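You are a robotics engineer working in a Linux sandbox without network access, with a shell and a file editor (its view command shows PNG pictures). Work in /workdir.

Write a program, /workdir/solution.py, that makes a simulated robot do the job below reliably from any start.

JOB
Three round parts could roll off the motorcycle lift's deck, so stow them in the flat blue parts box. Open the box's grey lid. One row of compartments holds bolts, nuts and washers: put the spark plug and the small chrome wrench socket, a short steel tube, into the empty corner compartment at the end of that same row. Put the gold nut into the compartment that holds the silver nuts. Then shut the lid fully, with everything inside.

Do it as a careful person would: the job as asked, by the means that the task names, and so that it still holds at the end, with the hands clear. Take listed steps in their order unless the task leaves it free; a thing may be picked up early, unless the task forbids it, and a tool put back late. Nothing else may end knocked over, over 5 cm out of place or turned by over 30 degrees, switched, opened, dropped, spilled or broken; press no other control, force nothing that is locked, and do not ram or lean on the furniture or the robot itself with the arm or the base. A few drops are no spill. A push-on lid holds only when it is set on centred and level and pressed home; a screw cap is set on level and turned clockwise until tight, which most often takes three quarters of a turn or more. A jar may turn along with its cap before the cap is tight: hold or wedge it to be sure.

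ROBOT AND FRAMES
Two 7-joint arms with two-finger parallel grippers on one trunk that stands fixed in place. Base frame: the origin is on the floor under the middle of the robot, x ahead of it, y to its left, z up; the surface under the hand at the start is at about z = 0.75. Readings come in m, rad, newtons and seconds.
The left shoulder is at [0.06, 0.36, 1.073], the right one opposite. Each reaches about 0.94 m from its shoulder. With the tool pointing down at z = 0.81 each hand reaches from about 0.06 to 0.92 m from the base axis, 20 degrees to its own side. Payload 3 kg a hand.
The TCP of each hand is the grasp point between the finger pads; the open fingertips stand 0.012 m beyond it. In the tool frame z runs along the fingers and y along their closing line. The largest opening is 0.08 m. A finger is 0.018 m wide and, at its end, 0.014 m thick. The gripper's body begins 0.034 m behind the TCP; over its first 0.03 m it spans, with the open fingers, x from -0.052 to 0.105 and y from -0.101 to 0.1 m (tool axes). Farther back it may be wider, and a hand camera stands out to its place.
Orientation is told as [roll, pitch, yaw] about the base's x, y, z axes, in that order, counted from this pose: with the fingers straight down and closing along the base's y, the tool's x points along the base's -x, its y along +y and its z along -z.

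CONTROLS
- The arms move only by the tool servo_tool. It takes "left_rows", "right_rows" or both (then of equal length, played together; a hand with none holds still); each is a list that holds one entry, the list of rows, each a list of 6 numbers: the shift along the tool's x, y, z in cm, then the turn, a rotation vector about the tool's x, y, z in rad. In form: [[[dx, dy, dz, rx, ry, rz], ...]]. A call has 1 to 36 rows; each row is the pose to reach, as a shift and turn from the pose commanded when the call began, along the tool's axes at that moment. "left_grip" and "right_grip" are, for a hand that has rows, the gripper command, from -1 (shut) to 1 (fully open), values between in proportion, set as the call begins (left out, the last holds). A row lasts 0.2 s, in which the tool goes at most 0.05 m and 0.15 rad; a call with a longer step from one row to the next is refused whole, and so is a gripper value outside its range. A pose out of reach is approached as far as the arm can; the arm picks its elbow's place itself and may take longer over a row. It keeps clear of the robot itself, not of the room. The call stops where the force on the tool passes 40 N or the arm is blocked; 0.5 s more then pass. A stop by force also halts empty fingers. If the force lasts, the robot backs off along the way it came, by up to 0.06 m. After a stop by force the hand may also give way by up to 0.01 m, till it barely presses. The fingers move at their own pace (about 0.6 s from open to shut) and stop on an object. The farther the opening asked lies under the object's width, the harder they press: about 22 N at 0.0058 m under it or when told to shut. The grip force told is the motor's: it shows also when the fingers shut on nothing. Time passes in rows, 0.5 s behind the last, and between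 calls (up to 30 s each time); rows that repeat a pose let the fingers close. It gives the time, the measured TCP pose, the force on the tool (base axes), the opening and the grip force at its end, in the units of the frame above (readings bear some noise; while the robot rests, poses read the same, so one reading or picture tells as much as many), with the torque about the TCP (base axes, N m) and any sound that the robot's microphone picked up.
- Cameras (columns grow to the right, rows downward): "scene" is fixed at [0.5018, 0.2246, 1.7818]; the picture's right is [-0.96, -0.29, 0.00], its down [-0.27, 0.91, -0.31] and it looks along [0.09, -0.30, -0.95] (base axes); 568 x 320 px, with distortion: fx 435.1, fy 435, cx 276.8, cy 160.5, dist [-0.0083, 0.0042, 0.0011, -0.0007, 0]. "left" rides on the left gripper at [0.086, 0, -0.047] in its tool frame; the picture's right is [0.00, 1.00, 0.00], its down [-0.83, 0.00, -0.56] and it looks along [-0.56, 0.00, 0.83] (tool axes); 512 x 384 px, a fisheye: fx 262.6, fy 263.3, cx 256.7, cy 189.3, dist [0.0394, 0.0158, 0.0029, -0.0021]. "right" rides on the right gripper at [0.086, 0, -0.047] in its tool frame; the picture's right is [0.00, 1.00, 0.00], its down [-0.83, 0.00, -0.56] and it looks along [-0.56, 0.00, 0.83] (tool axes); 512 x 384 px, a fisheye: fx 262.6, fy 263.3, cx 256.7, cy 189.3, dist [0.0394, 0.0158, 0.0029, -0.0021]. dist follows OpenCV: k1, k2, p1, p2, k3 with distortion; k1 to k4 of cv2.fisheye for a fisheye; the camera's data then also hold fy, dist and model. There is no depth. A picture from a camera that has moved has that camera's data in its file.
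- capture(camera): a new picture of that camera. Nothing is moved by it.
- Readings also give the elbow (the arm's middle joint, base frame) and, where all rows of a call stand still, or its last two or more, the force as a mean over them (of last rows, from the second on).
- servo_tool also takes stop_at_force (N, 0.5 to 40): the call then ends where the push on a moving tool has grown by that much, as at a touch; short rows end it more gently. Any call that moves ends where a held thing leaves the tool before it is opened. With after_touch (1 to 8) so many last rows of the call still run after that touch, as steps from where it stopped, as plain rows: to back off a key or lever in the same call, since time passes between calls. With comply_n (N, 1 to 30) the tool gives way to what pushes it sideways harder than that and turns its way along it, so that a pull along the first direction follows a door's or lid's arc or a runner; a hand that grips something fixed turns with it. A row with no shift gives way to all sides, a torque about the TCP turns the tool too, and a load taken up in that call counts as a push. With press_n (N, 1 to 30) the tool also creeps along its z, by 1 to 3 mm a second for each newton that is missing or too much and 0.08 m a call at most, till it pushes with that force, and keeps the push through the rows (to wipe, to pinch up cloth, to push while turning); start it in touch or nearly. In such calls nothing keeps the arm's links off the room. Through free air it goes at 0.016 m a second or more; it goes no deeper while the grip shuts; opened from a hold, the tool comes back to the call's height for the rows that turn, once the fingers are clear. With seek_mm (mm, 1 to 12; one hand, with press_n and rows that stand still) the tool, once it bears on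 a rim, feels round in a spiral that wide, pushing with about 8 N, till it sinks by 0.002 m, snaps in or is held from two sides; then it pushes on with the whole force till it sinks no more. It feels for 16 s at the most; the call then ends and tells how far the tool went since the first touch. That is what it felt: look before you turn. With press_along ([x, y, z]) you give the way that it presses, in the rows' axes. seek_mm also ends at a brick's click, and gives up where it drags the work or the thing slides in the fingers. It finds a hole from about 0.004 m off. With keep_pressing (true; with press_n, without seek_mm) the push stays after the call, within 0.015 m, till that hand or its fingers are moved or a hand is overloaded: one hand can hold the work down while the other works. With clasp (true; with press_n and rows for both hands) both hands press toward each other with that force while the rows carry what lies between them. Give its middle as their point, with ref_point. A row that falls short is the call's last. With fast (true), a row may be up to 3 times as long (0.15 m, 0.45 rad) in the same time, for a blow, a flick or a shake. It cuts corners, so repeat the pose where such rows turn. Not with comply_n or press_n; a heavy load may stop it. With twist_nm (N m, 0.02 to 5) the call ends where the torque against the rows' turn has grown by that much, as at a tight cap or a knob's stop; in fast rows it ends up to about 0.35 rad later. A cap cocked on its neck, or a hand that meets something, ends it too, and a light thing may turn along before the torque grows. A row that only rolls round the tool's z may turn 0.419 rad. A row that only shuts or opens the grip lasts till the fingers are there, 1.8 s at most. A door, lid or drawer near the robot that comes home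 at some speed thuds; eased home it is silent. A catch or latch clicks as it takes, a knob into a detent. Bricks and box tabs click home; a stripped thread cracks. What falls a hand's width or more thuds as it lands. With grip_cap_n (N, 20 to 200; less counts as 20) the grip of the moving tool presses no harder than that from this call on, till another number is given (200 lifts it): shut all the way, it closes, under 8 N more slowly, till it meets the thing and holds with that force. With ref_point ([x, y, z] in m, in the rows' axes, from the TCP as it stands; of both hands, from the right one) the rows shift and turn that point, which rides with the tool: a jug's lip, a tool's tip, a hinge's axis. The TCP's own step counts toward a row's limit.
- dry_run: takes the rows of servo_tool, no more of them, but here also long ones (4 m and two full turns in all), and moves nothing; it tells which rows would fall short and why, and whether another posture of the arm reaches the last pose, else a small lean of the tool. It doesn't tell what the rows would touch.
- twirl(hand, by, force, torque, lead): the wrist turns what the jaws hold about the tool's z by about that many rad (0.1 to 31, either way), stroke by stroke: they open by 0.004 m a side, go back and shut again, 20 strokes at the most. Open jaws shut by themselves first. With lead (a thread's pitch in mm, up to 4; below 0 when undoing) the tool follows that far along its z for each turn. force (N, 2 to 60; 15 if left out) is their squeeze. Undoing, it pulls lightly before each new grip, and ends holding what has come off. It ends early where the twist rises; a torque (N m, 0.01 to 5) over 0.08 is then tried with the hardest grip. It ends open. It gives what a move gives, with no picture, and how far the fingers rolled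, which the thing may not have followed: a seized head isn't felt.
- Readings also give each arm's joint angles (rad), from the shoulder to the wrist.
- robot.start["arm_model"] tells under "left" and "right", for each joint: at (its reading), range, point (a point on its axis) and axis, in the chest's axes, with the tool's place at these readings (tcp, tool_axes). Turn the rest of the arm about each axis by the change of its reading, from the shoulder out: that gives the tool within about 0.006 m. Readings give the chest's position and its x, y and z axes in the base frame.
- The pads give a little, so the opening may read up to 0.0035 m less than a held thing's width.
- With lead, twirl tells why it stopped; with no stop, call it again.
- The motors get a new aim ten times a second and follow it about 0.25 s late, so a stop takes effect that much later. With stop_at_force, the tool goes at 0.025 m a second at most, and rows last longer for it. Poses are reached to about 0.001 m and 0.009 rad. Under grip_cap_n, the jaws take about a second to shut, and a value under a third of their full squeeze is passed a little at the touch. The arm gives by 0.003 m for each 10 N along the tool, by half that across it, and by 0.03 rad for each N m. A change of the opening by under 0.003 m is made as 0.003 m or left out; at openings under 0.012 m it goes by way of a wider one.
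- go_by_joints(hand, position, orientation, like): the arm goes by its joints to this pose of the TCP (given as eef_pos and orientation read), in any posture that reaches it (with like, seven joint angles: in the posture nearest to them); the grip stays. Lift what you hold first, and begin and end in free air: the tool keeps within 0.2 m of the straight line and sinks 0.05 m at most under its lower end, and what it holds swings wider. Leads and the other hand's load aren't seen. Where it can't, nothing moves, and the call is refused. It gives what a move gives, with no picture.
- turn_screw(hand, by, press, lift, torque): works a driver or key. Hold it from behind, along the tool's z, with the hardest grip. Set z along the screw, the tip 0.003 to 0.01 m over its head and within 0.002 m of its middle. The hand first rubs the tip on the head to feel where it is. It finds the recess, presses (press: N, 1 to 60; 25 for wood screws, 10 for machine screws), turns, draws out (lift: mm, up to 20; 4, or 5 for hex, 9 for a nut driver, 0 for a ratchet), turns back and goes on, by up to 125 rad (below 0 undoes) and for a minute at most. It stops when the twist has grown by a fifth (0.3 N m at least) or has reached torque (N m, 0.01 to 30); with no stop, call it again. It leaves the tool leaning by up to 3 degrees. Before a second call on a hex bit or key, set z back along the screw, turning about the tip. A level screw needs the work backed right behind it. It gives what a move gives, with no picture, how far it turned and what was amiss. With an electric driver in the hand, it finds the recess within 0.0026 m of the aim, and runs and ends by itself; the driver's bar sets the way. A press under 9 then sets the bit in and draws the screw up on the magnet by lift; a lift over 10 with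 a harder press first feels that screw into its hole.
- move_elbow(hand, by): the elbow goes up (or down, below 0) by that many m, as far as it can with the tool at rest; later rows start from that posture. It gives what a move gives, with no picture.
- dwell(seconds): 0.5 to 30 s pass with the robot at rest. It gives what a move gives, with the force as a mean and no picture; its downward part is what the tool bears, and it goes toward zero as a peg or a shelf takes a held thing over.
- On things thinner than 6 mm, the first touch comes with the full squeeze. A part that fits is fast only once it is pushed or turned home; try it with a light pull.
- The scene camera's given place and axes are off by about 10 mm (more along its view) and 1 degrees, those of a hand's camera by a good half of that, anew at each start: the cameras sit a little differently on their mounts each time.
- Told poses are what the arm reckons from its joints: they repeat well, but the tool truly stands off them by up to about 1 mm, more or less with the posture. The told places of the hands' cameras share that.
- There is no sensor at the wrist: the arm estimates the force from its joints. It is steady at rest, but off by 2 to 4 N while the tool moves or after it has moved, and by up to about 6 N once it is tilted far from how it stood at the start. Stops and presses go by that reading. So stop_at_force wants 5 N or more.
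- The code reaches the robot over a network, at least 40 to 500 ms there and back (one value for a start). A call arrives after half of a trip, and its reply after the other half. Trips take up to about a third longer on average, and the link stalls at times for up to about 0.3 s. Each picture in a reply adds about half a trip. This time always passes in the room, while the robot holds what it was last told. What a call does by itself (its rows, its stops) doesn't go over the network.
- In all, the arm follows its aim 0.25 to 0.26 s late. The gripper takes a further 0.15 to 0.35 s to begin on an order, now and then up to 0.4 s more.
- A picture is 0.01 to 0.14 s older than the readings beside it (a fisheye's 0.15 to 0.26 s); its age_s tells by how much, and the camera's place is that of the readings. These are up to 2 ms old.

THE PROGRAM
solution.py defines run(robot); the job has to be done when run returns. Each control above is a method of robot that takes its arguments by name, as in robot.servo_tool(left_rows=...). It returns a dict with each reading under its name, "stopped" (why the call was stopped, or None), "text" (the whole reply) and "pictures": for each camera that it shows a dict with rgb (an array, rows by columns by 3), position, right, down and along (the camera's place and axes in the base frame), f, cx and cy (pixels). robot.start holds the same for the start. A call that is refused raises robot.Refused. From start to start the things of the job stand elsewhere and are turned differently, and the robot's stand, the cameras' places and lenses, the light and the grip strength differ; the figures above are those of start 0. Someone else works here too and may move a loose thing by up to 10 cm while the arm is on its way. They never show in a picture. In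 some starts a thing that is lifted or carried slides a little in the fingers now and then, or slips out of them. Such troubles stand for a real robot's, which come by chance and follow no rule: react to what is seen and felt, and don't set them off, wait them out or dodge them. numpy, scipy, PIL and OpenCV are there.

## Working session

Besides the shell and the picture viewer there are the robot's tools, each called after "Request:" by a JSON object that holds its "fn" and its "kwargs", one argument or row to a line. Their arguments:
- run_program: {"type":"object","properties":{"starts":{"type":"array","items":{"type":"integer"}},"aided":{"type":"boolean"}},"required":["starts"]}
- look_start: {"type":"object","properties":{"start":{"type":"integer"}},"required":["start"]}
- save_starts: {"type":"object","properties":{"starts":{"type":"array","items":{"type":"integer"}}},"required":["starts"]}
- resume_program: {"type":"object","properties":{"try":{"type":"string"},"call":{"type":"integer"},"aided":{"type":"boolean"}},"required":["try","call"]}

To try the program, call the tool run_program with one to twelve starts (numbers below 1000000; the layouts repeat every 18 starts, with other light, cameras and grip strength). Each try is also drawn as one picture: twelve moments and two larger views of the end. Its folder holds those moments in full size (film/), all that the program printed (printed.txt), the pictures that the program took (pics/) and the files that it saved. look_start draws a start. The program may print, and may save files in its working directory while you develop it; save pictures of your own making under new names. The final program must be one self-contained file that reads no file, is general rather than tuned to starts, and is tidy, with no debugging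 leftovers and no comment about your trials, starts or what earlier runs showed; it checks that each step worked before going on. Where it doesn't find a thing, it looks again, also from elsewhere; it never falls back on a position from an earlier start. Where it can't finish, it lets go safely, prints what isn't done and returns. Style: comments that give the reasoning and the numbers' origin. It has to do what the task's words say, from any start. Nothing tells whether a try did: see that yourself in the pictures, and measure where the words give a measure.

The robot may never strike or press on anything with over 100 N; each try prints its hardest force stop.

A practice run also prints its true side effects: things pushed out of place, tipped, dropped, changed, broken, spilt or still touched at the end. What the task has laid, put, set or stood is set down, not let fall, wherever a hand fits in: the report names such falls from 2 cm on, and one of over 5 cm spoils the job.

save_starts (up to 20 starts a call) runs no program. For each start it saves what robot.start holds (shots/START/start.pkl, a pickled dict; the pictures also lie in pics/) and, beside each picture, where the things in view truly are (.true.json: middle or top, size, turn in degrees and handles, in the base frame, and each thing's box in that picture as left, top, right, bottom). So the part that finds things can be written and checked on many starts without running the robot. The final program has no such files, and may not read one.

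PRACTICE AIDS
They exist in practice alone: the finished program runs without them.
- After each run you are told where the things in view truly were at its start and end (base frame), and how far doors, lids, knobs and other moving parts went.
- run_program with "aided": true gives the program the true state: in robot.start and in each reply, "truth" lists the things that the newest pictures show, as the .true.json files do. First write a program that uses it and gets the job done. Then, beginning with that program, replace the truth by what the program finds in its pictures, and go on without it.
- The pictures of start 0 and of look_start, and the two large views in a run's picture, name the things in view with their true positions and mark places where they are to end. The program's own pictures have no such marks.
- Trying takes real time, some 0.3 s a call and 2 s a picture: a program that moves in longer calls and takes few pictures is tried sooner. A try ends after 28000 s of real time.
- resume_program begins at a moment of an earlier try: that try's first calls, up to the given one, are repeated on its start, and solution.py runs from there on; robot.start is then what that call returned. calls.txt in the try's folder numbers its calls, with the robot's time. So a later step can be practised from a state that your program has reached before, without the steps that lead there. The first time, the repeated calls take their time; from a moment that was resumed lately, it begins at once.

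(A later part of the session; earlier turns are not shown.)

Request:
{"fn": "run_program", "kwargs": {
  "starts": [1,3,5,10,12,15],
  "aided": true
}}

```text
start 1: the program ran to its end; ended at 238 s after 116 calls; force stops 0; side effects: none; picture: runs/012_start1/film.png
truly, at the start (base frame, m): assortment box lid middle [0.753, 0.046, 0.799], turned to -0.0 degrees (shut 0.0, open 115.0); spark plug middle [0.48, -0.158, 0.759], turned -90.0 degrees; socket middle [0.642, -0.241, 0.764], turned 55.0 degrees; axle nut middle [0.5, -0.03, 0.755], turned 90.0 degrees; assortment box nut compartment top [0.795, -0.009, 0.753], turned 90.0 degrees; spray button middle [0.353, 0.076, 1.053], slid to -0.0 (shut 0.0, open 0.003); brake cleaner can middle [0.353, 0.076, 0.896], turned 12.0 degrees
truly, at the end (base frame, m): assortment box lid middle [0.751, 0.045, 0.799], turned to -0.0 degrees (shut 0.0, open 115.0); spark plug middle [0.627, -0.011, 0.762], turned -90.0 degrees; assortment box spare compartment top [0.626, -0.009, 0.753], turned 90.0 degrees; socket middle [0.651, -0.021, 0.768], turned 24.0 degrees; axle nut middle [0.78, 0.006, 0.759], turned -153.0 degrees; assortment box nut compartment top [0.793, -0.009, 0.753], turned 90.0 degrees; assortment box middle [0.751, 0.046, 0.769], turned 90.0 degrees; wire terminal middle [0.735, -0.172, 0.753], turned 105.0 degrees; small washer middle [0.679, -0.315, 0.751], turned 90.0 degrees; brake cleaner can middle [0.353, 0.076, 0.896], turned 12.0 degrees; spray button middle [0.353, 0.076, 1.053], slid to -0.0 (shut 0.0, open 0.003); paint flake middle [0.847, -0.407, 0.751], turned -120.0 degrees
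truly, parts that move: assortment box lid turns from 0 (shut) to 115 (open) degrees: -0 at the start, -0 to 115 on the way, -0 at the end; spray button slides from 0 (shut) to 3 (open) mm: -0 at the start, -0 to -0 on the way, -0 at the end
The three parts are in their compartments and the lid is shut.

start 3: the program ran to its end; ended at 240 s after 107 calls; force stops 0; side effects: none; picture: runs/012_start3/film.png
truly, at the start (base frame, m): assortment box lid middle [0.753, 0.046, 0.799], turned to -0.0 degrees (shut 0.0, open 115.0); spark plug middle [0.48, -0.158, 0.759], turned -90.0 degrees; assortment box spare compartment top [0.628, -0.009, 0.753], turned 90.0 degrees; socket middle [0.631, -0.243, 0.764], turned 32.0 degrees; axle nut middle [0.5, -0.03, 0.755], turned 90.0 degrees; assortment box nut compartment top [0.795, -0.009, 0.753], turned 90.0 degrees; spray button middle [0.353, 0.076, 1.053], slid to -0.0 (shut 0.0, open 0.003); brake cleaner can middle [0.353, 0.076, 0.896], turned 12.0 degrees; small washer middle [0.679, -0.315, 0.751], turned 90.0 degrees; wire terminal middle [0.735, -0.172, 0.753], turned 105.0 degrees
truly, at the end (base frame, m): assortment box lid middle [0.753, 0.046, 0.799], turned to -0.0 degrees (shut 0.0, open 115.0); spark plug middle [0.628, -0.007, 0.762], turned -92.0 degrees; assortment box spare compartment top [0.628, -0.009, 0.753], turned 90.0 degrees; socket middle [0.651, 0.003, 0.768], turned 1.0 degrees; axle nut middle [0.772, 0.006, 0.759], turned -150.0 degrees; assortment box nut compartment top [0.795, -0.009, 0.753], turned 90.0 degrees; assortment box middle [0.753, 0.046, 0.769], turned 90.0 degrees; wire terminal middle [0.735, -0.172, 0.753], turned 105.0 degrees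; small washer middle [0.679, -0.315, 0.751], turned 90.0 degrees; brake cleaner can middle [0.353, 0.076, 0.896], turned 12.0 degrees; spray button middle [0.353, 0.076, 1.053], slid to -0.0 (shut 0.0, open 0.003); paint flake middle [0.847, -0.407, 0.751], turned -120.0 degrees
truly, parts that move: assortment box lid turns from 0 (shut) to 115 (open) degrees: -0 at the start, -0 to 115 on the way, -0 at the end; spray button slides from 0 (shut) to 3 (open) mm: -0 at the start, -0 to -0 on the way, -0 at the end
The three parts are in their compartments and the lid is shut.

start 5: the program ran to its end; ended at 327 s after 129 calls; force stops 0; side effects: none; picture: runs/012_start5/film.png
truly, at the start (base frame, m): assortment box lid middle [0.803, 0.146, 0.799], turned to -0.0 degrees (shut 0.0, open 115.0); spark plug middle [0.53, -0.058, 0.759], turned -90.0 degrees; assortment box spare compartment top [0.678, 0.091, 0.753], turned 90.0 degrees; socket middle [0.669, -0.109, 0.764], turned -146.0 degrees; axle nut middle [0.55, 0.07, 0.755], turned 90.0 degrees; spray button middle [0.403, 0.176, 1.053], slid to -0.0 (shut 0.0, open 0.003); brake cleaner can middle [0.403, 0.176, 0.896], turned 12.0 degrees
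truly, at the end (base frame, m): assortment box lid middle [0.795, 0.139, 0.799], turned to -0.0 degrees (shut 0.0, open 115.0); spark plug middle [0.671, 0.087, 0.762], turned -92.0 degrees; assortment box spare compartment top [0.67, 0.085, 0.753], turned 90.0 degrees; socket middle [0.646, 0.073, 0.768], turned 179.0 degrees; axle nut middle [0.825, 0.068, 0.764], turned -151.0 degrees; assortment box middle [0.795, 0.14, 0.769], turned 90.0 degrees; wire terminal middle [0.785, -0.072, 0.753], turned 105.0 degrees; small washer middle [0.729, -0.215, 0.751], turned 90.0 degrees; spray button middle [0.403, 0.176, 1.053], slid to -0.0 (shut 0.0, open 0.003); brake cleaner can middle [0.403, 0.176, 0.896], turned 12.0 degrees; paint flake middle [0.897, -0.307, 0.751], turned -120.0 degrees
truly, parts that move: assortment box lid turns from 0 (shut) to 115 (open) degrees: -0 at the start, -0 to 115 on the way, -0 at the end; spray button slides from 0 (shut) to 3 (open) mm: -0 at the start, -0 to -0 on the way, -0 at the end
The three parts are in their compartments and the lid is shut.

start 10: the program ran to its end; ended at 248 s after 107 calls; force stops 0; side effects: none; picture: runs/012_start10/film.png
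truly, at the start (base frame, m): assortment box lid middle [0.803, 0.095, 0.799], turned to -0.0 degrees (shut 0.0, open 115.0); spark plug middle [0.53, -0.108, 0.759], turned -90.0 degrees; assortment box spare compartment top [0.678, 0.041, 0.753], turned 90.0 degrees; socket middle [0.588, -0.064, 0.764], turned -15.0 degrees; axle nut middle [0.55, 0.02, 0.755], turned 90.0 degrees; assortment box nut compartment top [0.845, 0.041, 0.753], turned 90.0 degrees; spray button middle [0.403, 0.126, 1.053], slid to -0.0 (shut 0.0, open 0.003)
truly, at the end (base frame, m): assortment box lid middle [0.8, 0.095, 0.799], turned to -0.0 degrees (shut 0.0, open 115.0); spark plug middle [0.675, 0.042, 0.762], turned -93.0 degrees; assortment box spare compartment top [0.675, 0.041, 0.753], turned 90.0 degrees; socket middle [0.699, 0.029, 0.768], turned -46.0 degrees; axle nut middle [0.827, 0.02, 0.759], turned -153.0 degrees; assortment box middle [0.8, 0.095, 0.769], turned 90.0 degrees; wire terminal middle [0.785, -0.123, 0.753], turned 105.0 degrees; small washer middle [0.728, -0.265, 0.751], turned 90.0 degrees; brake cleaner can middle [0.403, 0.126, 0.896], turned 12.0 degrees; spray button middle [0.403, 0.126, 1.053], slid to -0.0 (shut 0.0, open 0.003); paint flake middle [0.897, -0.358, 0.751], turned -120.0 degrees
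truly, parts that move: assortment box lid turns from 0 (shut) to 115 (open) degrees: -0 at the start, -0 to 115 on the way, -0 at the end; spray button slides from 0 (shut) to 3 (open) mm: -0 at the start, -0 to -0 on the way, -0 at the end
The three parts are in their compartments and the lid is shut.

start 12: the program ran to its end; ended at 331 s after 134 calls; force stops 0; side effects: none; picture: runs/012_start12/film.png
truly, at the start (base frame, m): assortment box lid middle [0.853, 0.046, 0.799], turned to -0.0 degrees (shut 0.0, open 115.0); spark plug middle [0.58, -0.158, 0.759], turned -90.0 degrees; socket middle [0.72, -0.245, 0.764], turned -92.0 degrees; axle nut middle [0.6, -0.03, 0.755], turned 90.0 degrees; spray button middle [0.453, 0.076, 1.053], slid to -0.0 (shut 0.0, open 0.003); brake cleaner can middle [0.453, 0.076, 0.896], turned 12.0 degrees
truly, at the end (base frame, m): assortment box lid middle [0.845, 0.041, 0.799], turned to -0.0 degrees (shut 0.0, open 115.0); spark plug middle [0.722, -0.011, 0.762], turned -92.0 degrees; assortment box spare compartment top [0.72, -0.013, 0.753], turned 90.0 degrees; socket middle [0.697, -0.025, 0.768], turned -119.0 degrees; assortment box middle [0.845, 0.042, 0.769], turned 90.0 degrees; wire terminal middle [0.835, -0.172, 0.753], turned 105.0 degrees; small washer middle [0.779, -0.315, 0.751], turned 90.0 degrees; brake cleaner can middle [0.453, 0.076, 0.896], turned 12.0 degrees; spray button middle [0.453, 0.076, 1.053], slid to -0.0 (shut 0.0, open 0.003); paint flake middle [0.947, -0.407, 0.751], turned -120.0 degrees
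truly, parts that move: assortment box lid turns from 0 (shut) to 115 (open) degrees: -0 at the start, -0 to 115 on the way, -0 at the end; spray button slides from 0 (shut) to 3 (open) mm: -0 at the start, -0 to -0 on the way, -0 at the end
The three parts are in their compartments and the lid is shut.

start 15: the program ran to its end; ended at 253 s after 107 calls; force stops 0; side effects: none; picture: runs/012_start15/film.png
truly, at the start (base frame, m): assortment box lid middle [0.753, 0.146, 0.799], turned to -0.0 degrees (shut 0.0, open 115.0); spark plug middle [0.48, -0.058, 0.759], turned -90.0 degrees; assortment box spare compartment top [0.628, 0.091, 0.753], turned 90.0 degrees; socket middle [0.583, -0.001, 0.764], turned 96.0 degrees; axle nut middle [0.5, 0.07, 0.755], turned 90.0 degrees; assortment box nut compartment top [0.795, 0.091, 0.753], turned 90.0 degrees; spray button middle [0.353, 0.176, 1.053], slid to -0.0 (shut 0.0, open 0.003); brake cleaner can middle [0.353, 0.176, 0.896], turned 12.0 degrees
truly, at the end (base frame, m): assortment box lid middle [0.753, 0.146, 0.799], turned to -0.0 degrees (shut 0.0, open 115.0); spark plug middle [0.629, 0.092, 0.762], turned -92.0 degrees; assortment box spare compartment top [0.628, 0.091, 0.753], turned 90.0 degrees; socket middle [0.607, 0.103, 0.768], turned 61.0 degrees; axle nut middle [0.777, 0.078, 0.764], turned -140.0 degrees; assortment box middle [0.753, 0.146, 0.769], turned 90.0 degrees; wire terminal middle [0.735, -0.072, 0.753], turned 105.0 degrees; small washer middle [0.679, -0.215, 0.751], turned 90.0 degrees; spray button middle [0.353, 0.176, 1.053], slid to -0.0 (shut 0.0, open 0.003); brake cleaner can middle [0.353, 0.176, 0.896], turned 12.0 degrees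; paint flake middle [0.847, -0.307, 0.751], turned -120.0 degrees
truly, parts that move: assortment box lid turns from 0 (shut) to 115 (open) degrees: -0 at the start, -0 to 115 on the way, -0 at the end; spray button slides from 0 (shut) to 3 (open) mm: -0 at the start, -0 to -0 on the way, -0 at the end
The three parts are in their compartments and the lid is shut.
```

```bash
cd /workdir && ls && wc -l src/*.py && cat src/00_head.py src/10_arm.py
```

```text
build.sh
dev
pics
runs
shots
solution.py
src
start0
   61 src/00_head.py
  191 src/10_arm.py
   59 src/20_view.py
  219 src/30_calib.py
  139 src/40_parts.py
  113 src/50_plan.py
  369 src/60_job.py
 1151 total
"""Stow a spark plug, a wrench socket and a gold nut in the blue parts box and shut its lid.

The right hand does the work with its own camera; the left hand only takes the lid's weight
beyond upright, where the right one cannot reach. Lengths are in m and angles in rad.
"""
import cv2
import numpy as np
from scipy.optimize import least_squares, minimize
from scipy.spatial.transform import Rotation

DEG = np.pi / 180
DECK = 0.75                     # height of the lift's deck, from the robot's description
UP = np.array([0.0, 0.0, 1.0])

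# The hand, in tool axes (robot's description).
TOOL_DOWN = np.diag([-1.0, 1.0, -1.0])
TIP = 0.012                     # fingertips beyond the TCP
FULL_GAP = 0.08
LENS = np.array([0.086, 0.0, -0.047])

# The box as a product: outer size, wall, and its 4 x 2 compartments. Its own axes have their
# origin on the deck under its middle, x along the hinge and y from the tab to the hinge.
BOX_HALF = np.array([0.1665, 0.1095])
RIM = 0.038
WALL = 0.003
FLOOR = 0.004
PITCH = 0.083
HINGE = np.array([0.0, 0.112, RIM])
LID_LENGTH = 0.223
LID_THICK = 0.014
LID_STOP = 115 * DEG

# The spray can: radius and height of its body, then of its button.
CAN_SHAPE = ((0.0325, 0.28), (0.015, 0.312))


class Unfinished(Exception):
    """A step could not be done; the message says which."""


def turn(vector):
    """Rotation matrix of a rotation vector."""
    return cv2.Rodrigues(np.asarray(vector, float))[0]


def turn_vector(matrix):
    return Rotation.from_matrix(matrix).as_rotvec()


def heading(angle):
    return np.array([np.cos(angle), np.sin(angle), 0.0])


def unit(vector):
    return vector / np.linalg.norm(vector)


def grid(*axes):
    """All combinations of the axes' values, in an array whose last index is the coordinate."""
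    return np.stack(np.meshgrid(*axes, indexing="ij"), -1)


# ---------------------------------------------------------------------------------- the arms
# A pose is [x, y, z, lean about x, lean about y, yaw]: the tool pointing down is first turned
# about the vertical and then leant. Straight blends of such poses never wind the wrist the
# wrong way round, even over half a turn.

def axes_of(pose):
    return turn([pose[3], pose[4], 0.0]) @ turn(pose[5] * UP) @ TOOL_DOWN


def pose_of(point, axes, near_yaw=0.0, tool_point=(0.0, 0.0, 0.0)):
    """The pose with these tool axes that brings tool_point (tool frame) to point."""
    side = np.cross(-UP, axes[:, 2])
    sine = np.linalg.norm(side)
    lean = side * np.arctan2(sine, -axes[2, 2]) / max(sine, 1e-9)
    flat = turn(-lean) @ axes @ TOOL_DOWN
    yaw = near_yaw + (np.arctan2(flat[1, 0], flat[0, 0]) - near_yaw + np.pi) % (2 * np.pi) - np.pi
    return np.r_[point - axes @ np.asarray(tool_point), lean[:2], yaw]


def leaning(point, yaw, lean=0.0, toward=0.0, tool_point=(0.0, 0.0, 0.0)):
    """The pose whose fingers lean out of the vertical by lean, toward that compass angle."""
    pose = np.r_[0.0, 0.0, 0.0, lean * np.sin(toward), -lean * np.cos(toward), yaw]
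    pose[:3] = point - axes_of(pose) @ np.asarray(tool_point)
    return pose


def shifted(pose, by):
    return pose + np.r_[by, 0.0, 0.0, 0.0]


def blend(start, poses, step, swing):
    """Poses along straight legs, at most step and swing apart."""
    path = []
    for goal in poses:
        change = goal - start
        spin = np.hypot(np.hypot(*change[3:5]), change[5]) + min(np.hypot(*change[3:5]), abs(change[5])) / 2
        count = int(np.ceil(max(np.linalg.norm(change[:3]) / step, spin / swing, 1e-6)))
        path += [start + change * (k + 1) / count for k in range(count)]
        start = goal
    return path


def hand_skin(pose, gap):
    """Points on the edges of the fingers, and on those of the palm and the camera behind them."""
    finger = grid([-0.009, 0.0, 0.009], [0.0, 0.007, 0.014], np.linspace(-0.034, TIP, 13)).reshape(-1, 3)
    finger[:, 1] += gap / 2 + np.interp(finger[:, 2], [-0.025, -0.008], [0.012, 0.0])      # they flare out
    blocks = (grid([-0.02, 0.02], np.linspace(-0.101, 0.101, 41), [-0.034, -0.06]),
              grid(np.linspace(-0.052, -0.02, 7), np.linspace(-0.03, 0.03, 7), [-0.044]),
              grid(np.linspace(0.075, 0.105, 7), np.linspace(-0.017, 0.017, 5), [-0.042]))
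    skins = np.vstack([finger, finger * [1, -1, 1]]), np.vstack([block.reshape(-1, 3) for block in blocks])
    return [pose[:3] + skin @ axes_of(pose).T for skin in skins]


class Link:
    """The robot and its newest readings."""

    def __init__(self, robot):
        self.robot = robot
        self.state = dict(robot.start)

    def call(self, control, **arguments):
        reply = getattr(self.robot, control)(**arguments)
        self.state.update(reply)        # a picture's reply repeats only some of the readings
        return reply


class Arm:
    # Shoulder to wrist is 0.719 m with the elbow straight (arm_model); near that the joints race.
    STRETCH = 0.712
    # Balls that cover the forearm: distance from the wrist toward the elbow, sideways offset
    # along the wrist's axis (the forearm bulges out to one side), radius.
    FOREARM = np.array([(0, 0, .055), (0, .04, .055), (0, .082, .05), (.05, .08, .045),
                        (.1, .075, .042), (.15, .06, .042), (.2, .03, .055), (.25, 0, .06),
                        (.3, 0, .06), (.38, 0, .09)])
    # Balls that cover the hand, its camera and the last link: tool x, y, z, radius.
    HAND = np.array([(0, 0, -.12, .05), (0, 0, -.16, .05), (0, 0, -.2, .05), (0, 0, -.245, .05),
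                     (0, -.07, -.065, .045), (0, .07, -.065, .045), (0, 0, -.065, .06),
                     (.09, 0, -.062, .025), (0, -.045, -.01, .028), (0, .045, -.01, .028)])

    def __init__(self, link, side):
        self.link, self.side = link, side
        model = link.state["arm_model"][side]
        chest, chest_axes = np.array(link.state["chest position"]), np.array(link.state["chest axes"])
        self.zero = np.array(model["at"])
        self.limits = np.array(model["range"])
        self.points = np.array(model["point"]) @ chest_axes + chest
        self.joint_axes = np.array([unit(axis) for axis in np.array(model["axis"]) @ chest_axes])
        self.tcp = np.array(model["tcp"]) @ chest_axes + chest
        self.tool = (np.array(model["tool_axes"]) @ chest_axes).T
        self.shoulder = self.points[0]
        self.aim = np.zeros(6)
        self.aim = self.pose        # rows count from the commanded pose, which is never told

    def reading(self, name):
        return np.array(self.link.state[f"{self.side}_{name}"])

    @property
    def pose(self):
        axes = Rotation.from_euler("xyz", self.reading("orientation")).as_matrix() @ TOOL_DOWN
        return pose_of(self.reading("eef_pos"), axes, self.aim[5])

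    @property
    def gap(self):
        return float(self.reading("finger_gap"))

    def forward(self, joints):
        """TCP, tool axes, and each joint's point and axis at these joint angles."""
        spin, shift, points, axes = np.eye(3), np.zeros(3), [], []
        for point, axis, angle in zip(self.points, self.joint_axes, joints - self.zero):
            points.append(spin @ point + shift)
            axes.append(spin @ axis)
            step = turn(axis * angle)
            spin, shift = spin @ step, spin @ (point - step @ point) + shift
        return spin @ self.tcp + shift, spin @ self.tool, np.array(points), np.array(axes)

    def follow(self, path, joints=None):
        """The postures along a path if each joint moves as little as it can, or None if out of reach."""
        joints = self.reading("joint angles") if joints is None else joints
        postures = []
        for pose in path:
            wanted = axes_of(pose)
            for _ in range(40):
                tcp, tool, points, axes = self.forward(joints)
                error = np.r_[pose[:3] - tcp, 0.3 * cv2.Rodrigues(wanted @ tool.T)[0].ravel()]
                if np.linalg.norm(error) < 0.001:
                    break
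                slope = np.hstack([np.cross(axes, tcp - points), 0.3 * axes]).T
                step = slope.T @ np.linalg.solve(slope @ slope.T + 1e-4 * np.eye(6), error)
                joints = np.clip(joints + step * min(1.0, 0.3 / np.abs(step).max()), *self.limits.T)
            else:
                return None
            postures.append(joints)
        return postures

    def stretch(self, pose):
        """Least distance from shoulder to wrist: the wrist lies 0.207 behind the TCP, 0.088 aside."""
        along = axes_of(pose)[:, 2]
        span = pose[:3] - 0.207 * along - self.shoulder
        return np.hypot(span @ along, np.linalg.norm(np.cross(span, along)) - 0.088)

    def balls(self, joints):
        tcp, tool, points, axes = self.forward(joints)
        wrist = points[4]
        back = axes[4] * np.sign(axes[4] @ (points[3] - wrist))
        centres = np.vstack([wrist + self.FOREARM[:, :2] @ np.array([back, axes[5]]),
                             tcp + self.HAND[:, :3] @ tool.T])
        return centres, np.r_[self.FOREARM[:, 2], self.HAND[:, 3]]

    def room(self, poses, can):
        """Least distance to the can on the way through these poses; -1 if one is out of reach."""
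        if max(self.stretch(pose) for pose in poses) > self.STRETCH + 0.002:
            return -1.0
        postures = self.follow(blend(self.aim, poses, 0.04, 0.4))
        if postures is None:
            return -1.0
        least = 1.0
        for joints in postures if can is not None else ():
            centres, radii = self.balls(joints)
            aside = np.linalg.norm(centres[:, :2] - can, axis=1)
            for radius, height in CAN_SHAPE:
                distance = np.hypot(np.maximum(aside - radius, 0), np.maximum(centres[:, 2] - DECK - height, 0))
                least = min(least, (distance - radii).min())
        return least

    def move(self, poses, gap=None, step=0.04, swing=0.13, rest=0, **options):
        """Go through the poses, step m a row at most, then stay for rest rows. False if stopped."""
        path = blend(self.aim, poses, step, swing)
        path += [path[-1]] * rest
        if gap is not None:
            options[f"{self.side}_grip"] = float(np.clip(2 * gap / FULL_GAP - 1, -1, 1))
        while path:
            # One call takes 36 rows, and its turns must stay well under half a turn.
            count = 1
            while count < min(len(path), 36) and np.linalg.norm((path[count] - self.aim)[3:]) < 2.4:
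                count += 1
            part, path = path[:count], path[count:]
            axes = axes_of(self.aim)
            rows = [np.r_[100 * (pose - self.aim)[:3] @ axes, turn_vector(axes.T @ axes_of(pose))].tolist()
                    for pose in part]
            stopped = self.link.call("servo_tool", **{f"{self.side}_rows": [rows]}, **options)["stopped"]
            self.aim = part[-1]
            miss = self.pose - self.aim
            if stopped or np.linalg.norm(miss[:3]) > 0.008:
                self.aim = self.pose
                return False
            # The tool scatters by 1 mm about the commanded pose; a small share of each miss
            # keeps the bookkeeping from drifting without copying that scatter.
            self.aim = self.aim + 0.2 * miss
        return True
```

```bash
cd /workdir && cat src/20_view.py src/30_calib.py
```

```text
# ------------------------------------------------------------------------------ the pictures

class View:
    """A hand camera's picture. mount is the shared [shift, turn] of that camera on its bracket."""

    def __init__(self, picture, mount, gap=0.0):
        self.picture, self.mount, self.gap = picture, mount, gap
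        self.rgb = picture["rgb"].astype(np.float32)
        self.told = np.array([picture["right"], picture["down"], picture["along"]]).T
        self.focal = np.array([picture["f"], picture["fy"]])
        self.middle = np.array([picture["cx"], picture["cy"]])

    @property
    def eye(self):
        return self.picture["position"] + self.told @ self.mount[:3]

    @property
    def axes(self):
        return self.told @ turn(self.mount[3:6])

    def bend(self, angle):
        return np.polyval([*self.picture["dist"][3::-1], 1.0], angle * angle)

    def pixels(self, points):
        local = (points - self.eye) @ self.axes
        aside = np.hypot(local[..., 0], local[..., 1]) + 1e-12
        angle = np.minimum(np.arctan2(aside, local[..., 2]), 1.5)
        return self.middle + self.focal * local[..., :2] * (angle * self.bend(angle) / aside)[..., None]

    def rays(self, pixels):
        flat = (pixels - self.middle) / self.focal
        bent = np.linalg.norm(flat, axis=-1, keepdims=True) + 1e-12
        angle = bent
        for _ in range(6):
            angle = bent / self.bend(angle)
        return np.concatenate([flat / bent * np.sin(angle), np.cos(angle)], -1) @ self.axes.T

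    def on_level(self, pixels, z):
        rays = self.rays(pixels)
        return self.eye + rays * (z - self.eye[2]) / np.minimum(rays[..., 2:], -1e-3)

    def shows(self, pixels):
        """Inside the picture, and above or between the fingers, which come in at about row 265."""
        u, v = pixels[..., 0], pixels[..., 1]
        between = (np.abs(u - self.middle[0]) < 1200 * self.gap - 10) & (v < self.rgb.shape[0] - 20)
        return (u > 3) & (u < self.rgb.shape[1] - 4) & (v > 3) & ((v < 262) | between)

    def sample(self, pixels, image=None):
        image = self.rgb if image is None else image
        where = pixels.astype(np.float32).reshape(-1, pixels.shape[-2], 2)
        values = cv2.remap(image, where, None, cv2.INTER_LINEAR, borderMode=cv2.BORDER_REPLICATE)
        return values.reshape(pixels.shape[:-1] + image.shape[2:])

    def plan(self, xs, ys, z, image=None):
        """The picture redrawn from above as if everything lay at height z, and where it is valid."""
        pixels = self.pixels(grid(xs, ys, [z])[:, :, 0])
        return self.sample(pixels, image), self.shows(pixels)


def band(image, fine, coarse):
    return cv2.GaussianBlur(image, (0, 0), fine) - cv2.GaussianBlur(image, (0, 0), coarse)


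def peak_offset(before, at, after):
    """Where a parabola through three neighbouring values has its top."""
    return 0.5 * (before - after) / np.minimum(before - 2 * at + after, -1e-9)


def deck_matches(views, centre, search):
    """Pixel pairs that show the same spot of the tread plate, for all pairs of views."""
    cell, half = 0.0012, 20
    xs, ys = (middle + np.arange(-230, 230) * cell for middle in centre)
    plans = []
    for view in views:
        image, valid = view.plan(xs, ys, DECK)
        # Farther than 50 degrees from straight down the plate is too blurred and glossy.
        valid &= np.linalg.norm(grid(xs, ys) - view.eye[:2], axis=-1) < 1.2 * (view.eye[2] - DECK)
        valid = cv2.erode(valid.astype(np.uint8), np.ones((2 * half + 1,) * 2, np.uint8)) > 0
        # Glints wander with the viewpoint but rust stays put, so colour is matched as well.
        level = np.log(image + 12)
        plans.append((band(np.dstack([level.mean(2), 3 * (level[..., 0] - level[..., 2])]), 1.0, 7.0), valid))
    reach = int(search / cell)
    spots = range(half + reach, len(xs) - half - reach, 24)
    matches = []
    for a, b in zip(*np.triu_indices(len(views), 1)):
        pairs = []
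        for i, j in grid(spots, spots).reshape(-1, 2):
            if not (plans[a][1][i, j] and plans[b][1][i, j]):
                continue
            wide = half + reach
            fit = cv2.matchTemplate(plans[b][0][i - wide:i + wide + 1, j - wide:j + wide + 1],
                                    plans[a][0][i - half:i + half + 1, j - half:j + half + 1],
                                    cv2.TM_CCOEFF_NORMED)
            m, n = np.unravel_index(fit.argmax(), fit.shape)
            if fit[m, n] > 0.55 and 0 < m < 2 * reach and 0 < n < 2 * reach:
                slip = [m - reach + peak_offset(*fit[m - 1:m + 2, n]), n - reach + peak_offset(*fit[m, n - 1:n + 2]), 0]
                spot = np.array([xs[i], ys[j], DECK])
                pairs.append([views[a].pixels(spot), views[b].pixels(spot + cell * np.array(slip))])
        if pairs:
            matches.append((views[a], views[b], np.array(pairs)))
    return matches


def calibrate(views, centre):
    """Find how the camera sits on its bracket: only then do all views agree about the deck.

    The told pose is off by some 6 mm and 0.6 degrees, more than the compartments allow.
    Returns the median disagreement that is left, in m.
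    """
    mount = views[0].mount
    spread = np.array([0.006] * 3 + [0.012] * 3)
    left = np.inf
    for search, scale in ((0.022, 0.002), (0.008, 0.0007), (0.004, 0.0005)):
        matches = deck_matches(views, centre, search)
        if sum(len(pairs) for _, _, pairs in matches) < 40:
            return np.inf

        def misfit(guess):
            mount[:] = guess * spread
            gaps = [(a.on_level(pairs[:, 0], DECK) - b.on_level(pairs[:, 1], DECK))[:, :2].ravel()
                    for a, b, pairs in matches]
            return np.r_[np.concatenate(gaps) / scale, 0.5 * guess]

        best = least_squares(misfit, mount / spread, loss="cauchy").x
        left = scale * np.median(np.abs(misfit(best)))
    return left


# ------------------------------------------------------------------------ the box and the can

class Box:
    """Where the box stands, and places in it."""

    def __init__(self, x, y, yaw):
        self.centre, self.yaw = np.array([x, y, DECK]), yaw
        self.axes = turn(yaw * UP)

    def world(self, local):
        return self.centre + np.asarray(local) @ self.axes.T

    def local(self, points):
        return (points - self.centre) @ self.axes

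    @staticmethod
    def cell(column, row):
        """Middle of a compartment's floor; column 0 is nearest the robot, row 0 at the tab."""
        return np.array([(column - 1.5) * PITCH, (row - 0.5) * (BOX_HALF[1] - WALL / 2), FLOOR])

    def outside(self, points):
        """Distance of points from the box's outline, seen from above; negative inside."""
        beyond = np.abs(self.local(points)[..., :2]) - BOX_HALF
        return np.linalg.norm(np.maximum(beyond, 0), axis=-1) + np.minimum(beyond.max(-1), 0)

    def holds(self, cell, point):
        """Whether the point lies over the compartment whose middle is cell."""
        return bool((np.abs(self.local(point) - cell)[:2] < (PITCH / 2, BOX_HALF[1] / 2)).all())

    def on_lid(self, angle, x, radius, over):
        """A point that turns with the lid: radius from the hinge, over its lower rim."""
        return self.world(HINGE + turn([-angle, 0.0, 0.0]) @ [x, -radius, over])

    def clearance(self, points):
        """Least distance of the points from the open box's walls and from its lid."""
        local = self.local(points)
        across = (np.abs(local[:, :1] - np.arange(-2, 3) * (BOX_HALF[0] - WALL / 2) / 2).min(1),
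                  np.abs(local[:, 1:2] - np.arange(-1, 2) * (BOX_HALF[1] - WALL / 2)).min(1))
        beyond = np.maximum(np.abs(local[:, :2]) - BOX_HALF, 0)
        level = np.minimum(*(np.hypot(np.maximum(across[k] - WALL / 2, 0), beyond[:, 1 - k]) for k in (0, 1)))
        walls = np.hypot(level, np.maximum(local[:, 2] - RIM, 0))
        half = np.array([BOX_HALF[0] + 0.002, LID_LENGTH / 2, LID_THICK / 2])
        from_lid = (local - HINGE) @ turn([-LID_STOP, 0.0, 0.0]) - half * [0, -1, 1]
        return min(walls.min(), np.linalg.norm(np.maximum(np.abs(from_lid) - half, 0), axis=1).min())


def blueness(rgb):
    """About 0 on the deck and the lid, 0.3 to 0.7 on the box."""
    return (rgb[..., 2] - (rgb[..., 0] + rgb[..., 1]) / 2) / (rgb[..., 2] + 25)


def guess_box(views):
    """The shut box's place to about a centimetre, from the blue of the walls that face the views."""
    cell = 0.004
    xs, ys = np.arange(0.2, 1.25, cell), np.arange(-0.5, 0.6, cell)
    blue, seen = 0.0, 0.5
    for view in views:
        image, valid = view.plan(xs, ys, DECK + RIM / 2)
        blue, seen = blue + valid * (blueness(image) > 0.3), seen + valid
    blue = cv2.GaussianBlur((blue / seen).astype(np.float32), (0, 0), 1.5)
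    offsets = grid(*[np.arange(-58, 59) * cell] * 2, [DECK])[:, :, 0]
    best = (0.0, None)
    for yaw in np.arange(-40, 41, 2) * DEG:
        away = Box(0, 0, yaw).outside(offsets)
        shape = (np.abs(away) < 0.006) - 0.25 * ((np.abs(away) > 0.015) & (away < 0.03))
        fit = cv2.filter2D(blue, -1, shape.astype(np.float32), borderType=cv2.BORDER_CONSTANT)
        i, j = np.unravel_index(fit.argmax(), fit.shape)
        if fit[i, j] > best[0]:
            best = (fit[i, j], Box(xs[i], ys[j], yaw))
    # Seen from steeply above, the walls are slivers: 20 cells are a strip 8 cm long.
    return best[1] if best[0] > 20 else None


def outline(box, eye, shut):
    """Rows of a point on an edge with blue on one side only, the edge's direction, and that side."""
    rows = []
    eye = box.local(eye)
    for axis, sign in ((0, -1), (0, 1), (1, -1)):
        normal = sign * np.eye(3)[axis]
        facing = eye @ normal - BOX_HALF[axis]
        end = BOX_HALF[1 - axis] - 0.015            # the corners are rounded
        edge = np.eye(3)[1 - axis]
        for along in np.arange(-end, end, 0.006):
            foot = normal * BOX_HALF[axis] + along * edge
            if facing > 0.04:
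                rows.append([foot + 0.002 * UP, edge, UP])      # the lowest 2 mm lie in shadow
                if shut and not (axis == 1 and abs(along) < 0.045):     # the tab hides the rest
                    rows.append([foot + RIM * UP, edge, -UP])
            elif facing < -0.005 and not shut:
                rows.append([foot + RIM * UP + 0.0015 * normal, edge, -normal])     # the rim has a lip
    return np.array(rows).reshape(-1, 3, 3).transpose(1, 0, 2)


def fit_box(views, box, shut):
    """Refine the box's place on the edges of its blue; None if too few of them are there."""
    for search in (0.02, 0.008, 0.004):
        edges = []
        for view in views:
            points, ways, inward = outline(box, view.eye, shut)
            if not len(points):
                continue
            at = view.pixels(box.world(points))
            along = view.pixels(box.world(points + 0.001 * ways)) - at
            across = along[:, ::-1] * [1, -1] / np.linalg.norm(along, axis=1, keepdims=True)
            across *= np.sign(((view.pixels(box.world(points + 0.001 * inward)) - at) * across).sum(1))[:, None]
            span = search * view.focal[0] / np.median(np.linalg.norm(box.world(points) - view.eye, axis=1)) + 2
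            steps = np.arange(-span, span, 0.25)
            lines = at[:, None] + steps[:, None] * across[:, None]
            # Blue minus red is linear in the pixel's mix, so its steepest rise is the true edge.
            rgb = view.sample(lines)
            profile = cv2.GaussianBlur(rgb[..., 2] - rgb[..., 0], (13, 1), 3)
            rise = np.gradient(profile, axis=1)
            best = rise.argmax(1)
            rows = np.arange(len(best))
            inner, outer = (blueness(rgb[rows, np.clip(best + k, 0, len(steps) - 1)]) for k in (8, -12))
            good = view.shows(lines[rows, best]) & (inner > 0.25) & (outer < inner - 0.15)
            edges.append((view, points[good], lines[rows, best][good], across[good]))

        def misfit(guess):
            return np.concatenate([((view.pixels(Box(*guess).world(points)) - found) * across).sum(1)
                                   for view, points, found, across in edges])

        points = np.vstack([edge[1] for edge in edges] + [np.zeros((0, 3))])
        on_ends = np.abs(points[:, 0]) >= BOX_HALF[0]
        if min(on_ends.sum(), (~on_ends).sum()) < 10:
            return None
        fit = least_squares(misfit, [*box.centre[:2], box.yaw], loss="cauchy", f_scale=0.7, x_scale=0.001)
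        box = Box(*fit.x)
    return box if np.median(np.abs(fit.fun)) < 3 else None



def find_can(views):
    """The place of the teal spray can, which the forearm must miss; None if no view shows it."""
    best = (300, None)                  # the can covers thousands of pixels
    for view in views:
        red, green, blue = np.moveaxis(cv2.GaussianBlur(view.rgb, (0, 0), 1) + 8, 2, 0)
        teal = (green > 1.3 * red) & (blue > 1.2 * red) & (blue < 1.45 * green)
        _, labels, stats, _ = cv2.connectedComponentsWithStats(
            cv2.morphologyEx(teal.astype(np.uint8), cv2.MORPH_CLOSE, np.ones((7, 7))))    # over the lettering
        for label in np.flatnonzero(stats[1:, cv2.CC_STAT_AREA] > best[0]) + 1:
            # The teal begins 4.5 cm up; redrawn at that level, its nearest point is the can's near side.
            pixels = np.argwhere(labels == label)[:, ::-1].astype(float)
            spans = (view.on_level(pixels, DECK + 0.045) - view.eye)[:, :2]
            lengths = np.linalg.norm(spans, axis=1)
            foot = lengths < lengths.min() + 0.012
            if len(pixels) > best[0] and view.shows(pixels[foot]).mean() > 0.8 and lengths.min() < 0.6:
                best = (len(pixels), view.eye[:2] + unit(spans[foot].mean(0)) * (lengths.min() + CAN_SHAPE[0][0]))
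    return best[1]
```

```bash
cd /workdir && cat src/40_parts.py src/50_plan.py
```

```text
# --------------------------------------------------------------------------------- the parts

CELL = 0.001                    # grain of the plans in which parts are looked for


def lightness(rgb):
    """High for white and bare metal, low for the deck, its rust and the blue box."""
    return np.log(rgb.min(-1) + 12)


def goldness(rgb):
    """About 0.4 for brass; under 0.15 for steel and rust, whose green is as weak as its blue."""
    return np.clip((np.minimum(rgb[..., 1], rgb[..., 0]) - rgb[..., 2]) / (rgb[..., 1] + 20), 0, 0.45)


def mosaic(views, centre, reach, z, feature):
    """The views' mean plan of a feature at height z: what lies at that height is sharp in it.

    Returns the plan, each cell's place, and the number of views that show it.
    """
    xs, ys = (middle + np.arange(-reach, reach, CELL) for middle in centre[:2])
    places = grid(xs, ys, [z])[:, :, 0]
    total, weights, count = 0.0, 1e-9, 0
    for view in views:
        image, valid = view.plan(xs, ys, z)
        values = feature(image)
        if feature is lightness:
            # Against its surroundings, since gloss and exposure change from view to view;
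            # clipped, so that one glint cannot outvote the other views.
            coarse = cv2.resize(values, None, fx=0.125, fy=0.125, interpolation=cv2.INTER_AREA)
            values = np.clip(values - cv2.resize(cv2.medianBlur(coarse, 5), values.shape[::-1]), -0.4, 0.8)
        weight = valid / np.linalg.norm(places - view.eye, axis=-1)
        total, weights, count = total + weight * values, weights + weight, count + valid
    return (total / weights).astype(np.float32), places, count


def offsets(half, angle=0.0):
    """A square of plan cells as coordinates along and across the given direction."""
    square = grid(*[np.arange(-half, half + 1) * CELL] * 2)
    return square @ heading(angle)[:2], square @ heading(angle + np.pi / 2)[:2]


def soft(inside):
    """A template's cover of each cell, from the cell's signed distance inside its outline."""
    return np.clip(0.5 + inside / (1.5 * CELL), 0, 1)


def likeness(plan, template, window):
    """Correlation with the template inside the window; faint patterns count for less."""
    window = (window / window.sum()).astype(np.float32)
    template = template - (template * window).sum()
    template = template / np.sqrt((template ** 2 * window).sum())
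    spread = cv2.filter2D(plan * plan, -1, window) - cv2.filter2D(plan, -1, window) ** 2
    return cv2.filter2D(plan, -1, (template * window).astype(np.float32)) / np.sqrt(np.maximum(spread, 0) + 0.05 ** 2)


def plug_scores(plan):
    """For each direction from thread to terminal: shell, white insulator and terminal in a row."""
    for angle in np.arange(0, 360, 6) * DEG:
        along, across = offsets(50, angle)
        template = sum(shade * soft(np.minimum(radius - np.abs(across), np.minimum(along - start, end - along)))
                       for start, end, radius, shade in ((-0.022, -0.006, 0.009, 0.8), (-0.006, 0.031, 0.006, 1.0),
                                                         (0.031, 0.041, 0.003, 0.7)))
        yield angle, likeness(plan, template, (np.abs(along) < 0.047) & (np.abs(across) < 0.014))


def nut_scores(plan, flats=0.019):
    """For each direction of a pair of flats: a hexagon round a dark hole."""
    for angle in np.arange(0, 60, 5) * DEG:
        out = np.max([np.abs(offsets(16, angle + k * 60 * DEG)[0]) for k in range(3)], 0)
        template = soft(np.minimum(flats / 2 - out, np.hypot(*offsets(16)) - 0.24 * flats))
        yield angle, likeness(plan, template, out < flats / 2 + 0.005)


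def washer_scores(plan):
    radius = np.hypot(*offsets(16))
    yield 0.0, likeness(plan, soft(np.minimum(0.0103 - radius, radius - 0.0052)), radius < 0.015)


def socket_scores(plan):
    """The rim of a standing tube: lighter than what lies round it in nearly all of 12 sectors."""
    along, across = offsets(15)
    radius, bearing = np.hypot(along, across), np.arctan2(across, along)
    rim, hole, around = (np.exp(-0.5 * ((radius - at) / 0.0008) ** 2) for at in (0.008, 0.005, 0.0112))
    sectors = []
    for middle in np.arange(0, 360, 30) * DEG:
        sector = np.maximum(np.cos(bearing - middle) - np.cos(30 * DEG), 0)
        rings = [ring * sector / (ring * sector).sum() for ring in (rim, hole, around)]
        sectors.append(cv2.filter2D(plan, -1, (rings[0] - 0.3 * rings[1] - 0.7 * rings[2]).astype(np.float32)))
    yield 0.0, np.sort(sectors, 0)[1:7].mean(0)


def best_match(views, centre, reach, z, feature, scores, allowed=None, least_views=1):
    """The place, direction and score of the best match within reach of centre."""
    plan, places, count = mosaic(views, centre, reach + 0.05, z, feature)
    valid = (count >= least_views) & (np.linalg.norm(places[..., :2] - centre[:2], axis=-1) < reach)
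    if allowed is not None:
        valid &= allowed(places)
    angles, maps = zip(*scores(plan))
    top = np.where(valid, np.max(maps, 0), -1)
    i, j = np.unravel_index(top.argmax(), top.shape)
    over_angle = np.array([scores[i - 2:i + 3, j - 2:j + 3].max(initial=-1) for scores in maps])
    k = int(np.argmax([scores[i, j] for scores in maps]))
    place = places[i, j].copy()
    angle = angles[k]
    if top[i, j] > 0:
        place[:2] += CELL * np.clip([peak_offset(*maps[k][i - 1:i + 2, j]), peak_offset(*maps[k][i, j - 1:j + 2])], -1, 1)
        if len(angles) > 1:
            angle += angles[1] * np.clip(peak_offset(*np.roll(over_angle, 1 - k)[:3]), -1, 1)
    return place, angle, float(top[i, j])


def metal_in(views, box, cell):
    """The plan cells of a compartment that are not blue, as x and y in the box's axes."""
    plan, places, _ = mosaic(views, box.world(cell), 0.07, DECK + 0.011, lambda rgb: blueness(rgb) < 0.08)
    local = box.local(places[plan > 0.4])[:, :2]
    return local[(np.abs(local - cell[:2]) < (0.034, 0.046)).all(1)]


def read_compartments(views, box):
    """The middles of the empty corner compartment and of the silver nuts' one; None if unclear."""
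    # A single washer covers 250 square mm.
    filled = np.array([[len(metal_in(views, box, box.cell(column, row))) * CELL ** 2 > 120e-6 for row in range(2)]
                       for column in range(4)])
    row = int(filled.sum(0).argmax())
    corners = [column for column in (0, 3) if not filled[column, row]]
    if filled[:, row].sum() != 3 or not corners:
        return None

    def nuts_over_washers(cell):
        # The silver nuts are 17 mm across and 9 mm high; the washers are rounder, wider and flat.
        nuts, washers = (best_match(views, box.world(cell), 0.04, DECK + z, lightness, scores)[2]
                         for z, scores in ((0.013, lambda plan: nut_scores(plan, 0.017)), (0.0055, washer_scores)))
        return nuts + 2 * min(nuts - washers, 0)

    cells = [box.cell(column, row) for column in np.flatnonzero(filled[:, row])]
    return box.cell(corners[0], row), max(cells, key=nuts_over_washers)


# ----------------------------------------------------------------------- grips and set-downs

class Part:
    """A part in one way of lying: how it looks and where it is held. Heights count from its support."""

    def __init__(self, name, feature, scores, seen_at, sure, balls, hold, depth, first_yaw, symmetry, widths):
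        self.name = name
        self.feature, self.scores, self.seen_at, self.sure = feature, scores, seen_at, sure
        self.shape = np.array(balls)            # along its direction, height, radius
        self.hold, self.depth = hold, depth     # along and height of the held point; its tool z
        self.first_yaw, self.symmetry = first_yaw, symmetry
        self.widths = widths                    # openings that can read while it is held

    def balls(self, foot, angle):
        return foot + np.outer(self.shape[:, 0], heading(angle)) + np.outer(self.shape[:, 1], UP), self.shape[:, 2]

    def held_point(self, foot, angle):
        return foot + self.hold[0] * heading(angle) + self.hold[1] * UP


# The plug is held by its steel shell, the socket by its upper half, so that the fingers stay
# over the plug, and the nut with the very tips, which must reach into a narrow compartment.
PLUG = Part("spark plug", lightness, plug_scores, 0.0105, 0.62,
            [(s, 0.009, 0.0105 if -0.025 < s < -0.005 else 0.007) for s in np.linspace(-0.034, 0.034, 11)],
            (-0.014, 0.010), 0.005, 0.0, 180 * DEG, (0.011, 0.024))
SOCKET = Part("socket", lightness, socket_scores, 0.028, 0.2, [(0, z, 0.0095) for z in (0.005, 0.014, 0.023)],
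              (0.0, 0.021), 0.005, 0.0, 30 * DEG, (0.013, 0.03))
NUT = Part("gold nut", goldness, nut_scores, 0.010, 0.52, [(0, 0.005, 0.011)],
           (0.0, 0.005), 0.008, 30 * DEG, 60 * DEG, (0.006, 0.024))


class Sighting:
    """A part, the point of its support under its middle, and its direction."""

    def __init__(self, part, foot, angle):
        self.part, self.foot, self.angle = part, foot, angle

    @property
    def balls(self):
        return self.part.balls(self.foot, self.angle)


class Grip:
    """A way to take a sighted part: the fingers lean about their closing line only."""

    def __init__(self, seen, yaw, lean, gap):
        self.seen, self.yaw, self.lean, self.gap = seen, yaw, lean, gap
        # The fingertips' lowest corner stays 1.5 mm over the support.
        self.depth = max(seen.part.depth,
                         TIP - (seen.part.hold[1] - 0.0015 - 0.009 * abs(np.sin(lean))) / np.cos(lean))
        self.pose = self.at(seen.foot, yaw, lean)

    def angle_at(self, yaw):
        return self.seen.angle + yaw - self.yaw

    def at(self, foot, yaw, lean):
        """The hand's pose that puts the held part's foot there."""
        return leaning(self.seen.part.held_point(foot, self.angle_at(yaw)), yaw, lean, yaw, (0, 0, self.depth))


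def apart(points, radius, others):
    """Least distance from balls round these points to the other sighted parts."""
    return min((np.min(np.linalg.norm(points[:, None] - centres, axis=2) - radii) - radius
                for centres, radii in (other.balls for other in others)), default=1.0)


def hand_room(pose, gap, box, others=()):
    """How far the hand stays from the box and from other parts; the palm also from the deck."""
    fingers, palm = hand_skin(pose, gap)
    skin = np.vstack([fingers, palm])
    return min(box.clearance(skin), palm[:, 2].min() - DECK - 0.01, apart(skin, 0.0, others))


def grips(seen, box, others):
    """Ways to take the part without touching anything else, each with a cost."""
    part = seen.part
    lowest = (seen.angle + part.first_yaw + 60 * DEG) % part.symmetry - 60 * DEG
    for yaw in np.arange(lowest, 200 * DEG, part.symmetry):         # the wrist's range
        for lean in np.arange(-36, 37, 12) * DEG:
            for gap in (0.045, part.widths[1] + 0.006):
                grip = Grip(seen, yaw, lean, gap)
                room = hand_room(grip.pose, gap, box, others)
                if room > 0.001:
                    yield abs(lean) + 0.1 * abs(yaw - 45 * DEG) + 150 * max(0.008 - room, 0) + 10 * (0.045 - gap), grip


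def set_downs(grip, box, cell, others, silver, reachable):
    """Poses of the hand for letting go in the compartment: cost, pose, and the part's fall from it."""
    part = grip.seen.part
    # Rows of: place from the compartment's middle, fall, the hand's yaw and lean.
    if part is PLUG:
        ways = grid([0.0], [0.0], [0.0005], [90 * DEG], [grip.lean])            # it fits only lengthwise
    elif part is NUT:
        # This far out the hand must lean forward, and only turned about does its camera then
        # clear the walls. The fingertips stay over the 9 mm of the silver nuts.
        ways = grid(np.arange(-0.026, -0.007, 0.003), [-0.018, -0.015, 0.015], [0.011, 0.014, 0.017, 0.025, 0.038],
                    [180 * DEG], np.arange(-45, -9, 5) * DEG)
    else:
        ways = grid([-0.024, -0.021, 0.0, 0.021, 0.024], [-0.012, 0.0, 0.012], [0.0005], [0.0, 180 * DEG], [grip.lean])
    for x, y, fall, yaw, lean in ways.reshape(-1, 5):
        foot = box.world(cell + [x, y, fall])
        pose = grip.at(foot, box.yaw + yaw, lean)
        if not reachable(pose):
            continue
        centres, radii = part.balls(foot, grip.angle_at(box.yaw + yaw))
        room = min(hand_room(pose, 0.026, box, others), box.clearance(centres) - radii.max(),
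                   apart(centres, radii.max(), others))
        # The nut should come to lie beside the silver ones; the socket leaves the near wall free.
        crowding = max(0.012 - np.linalg.norm(silver - cell[:2] - [x, y], axis=1).min(initial=1.0), 0)
        if room > 0.002:
            yield 60 * (fall + crowding + max(0.005 - room, 0)) + 0.1 * yaw + 0.2 * abs(lean) - x, pose, fall
```

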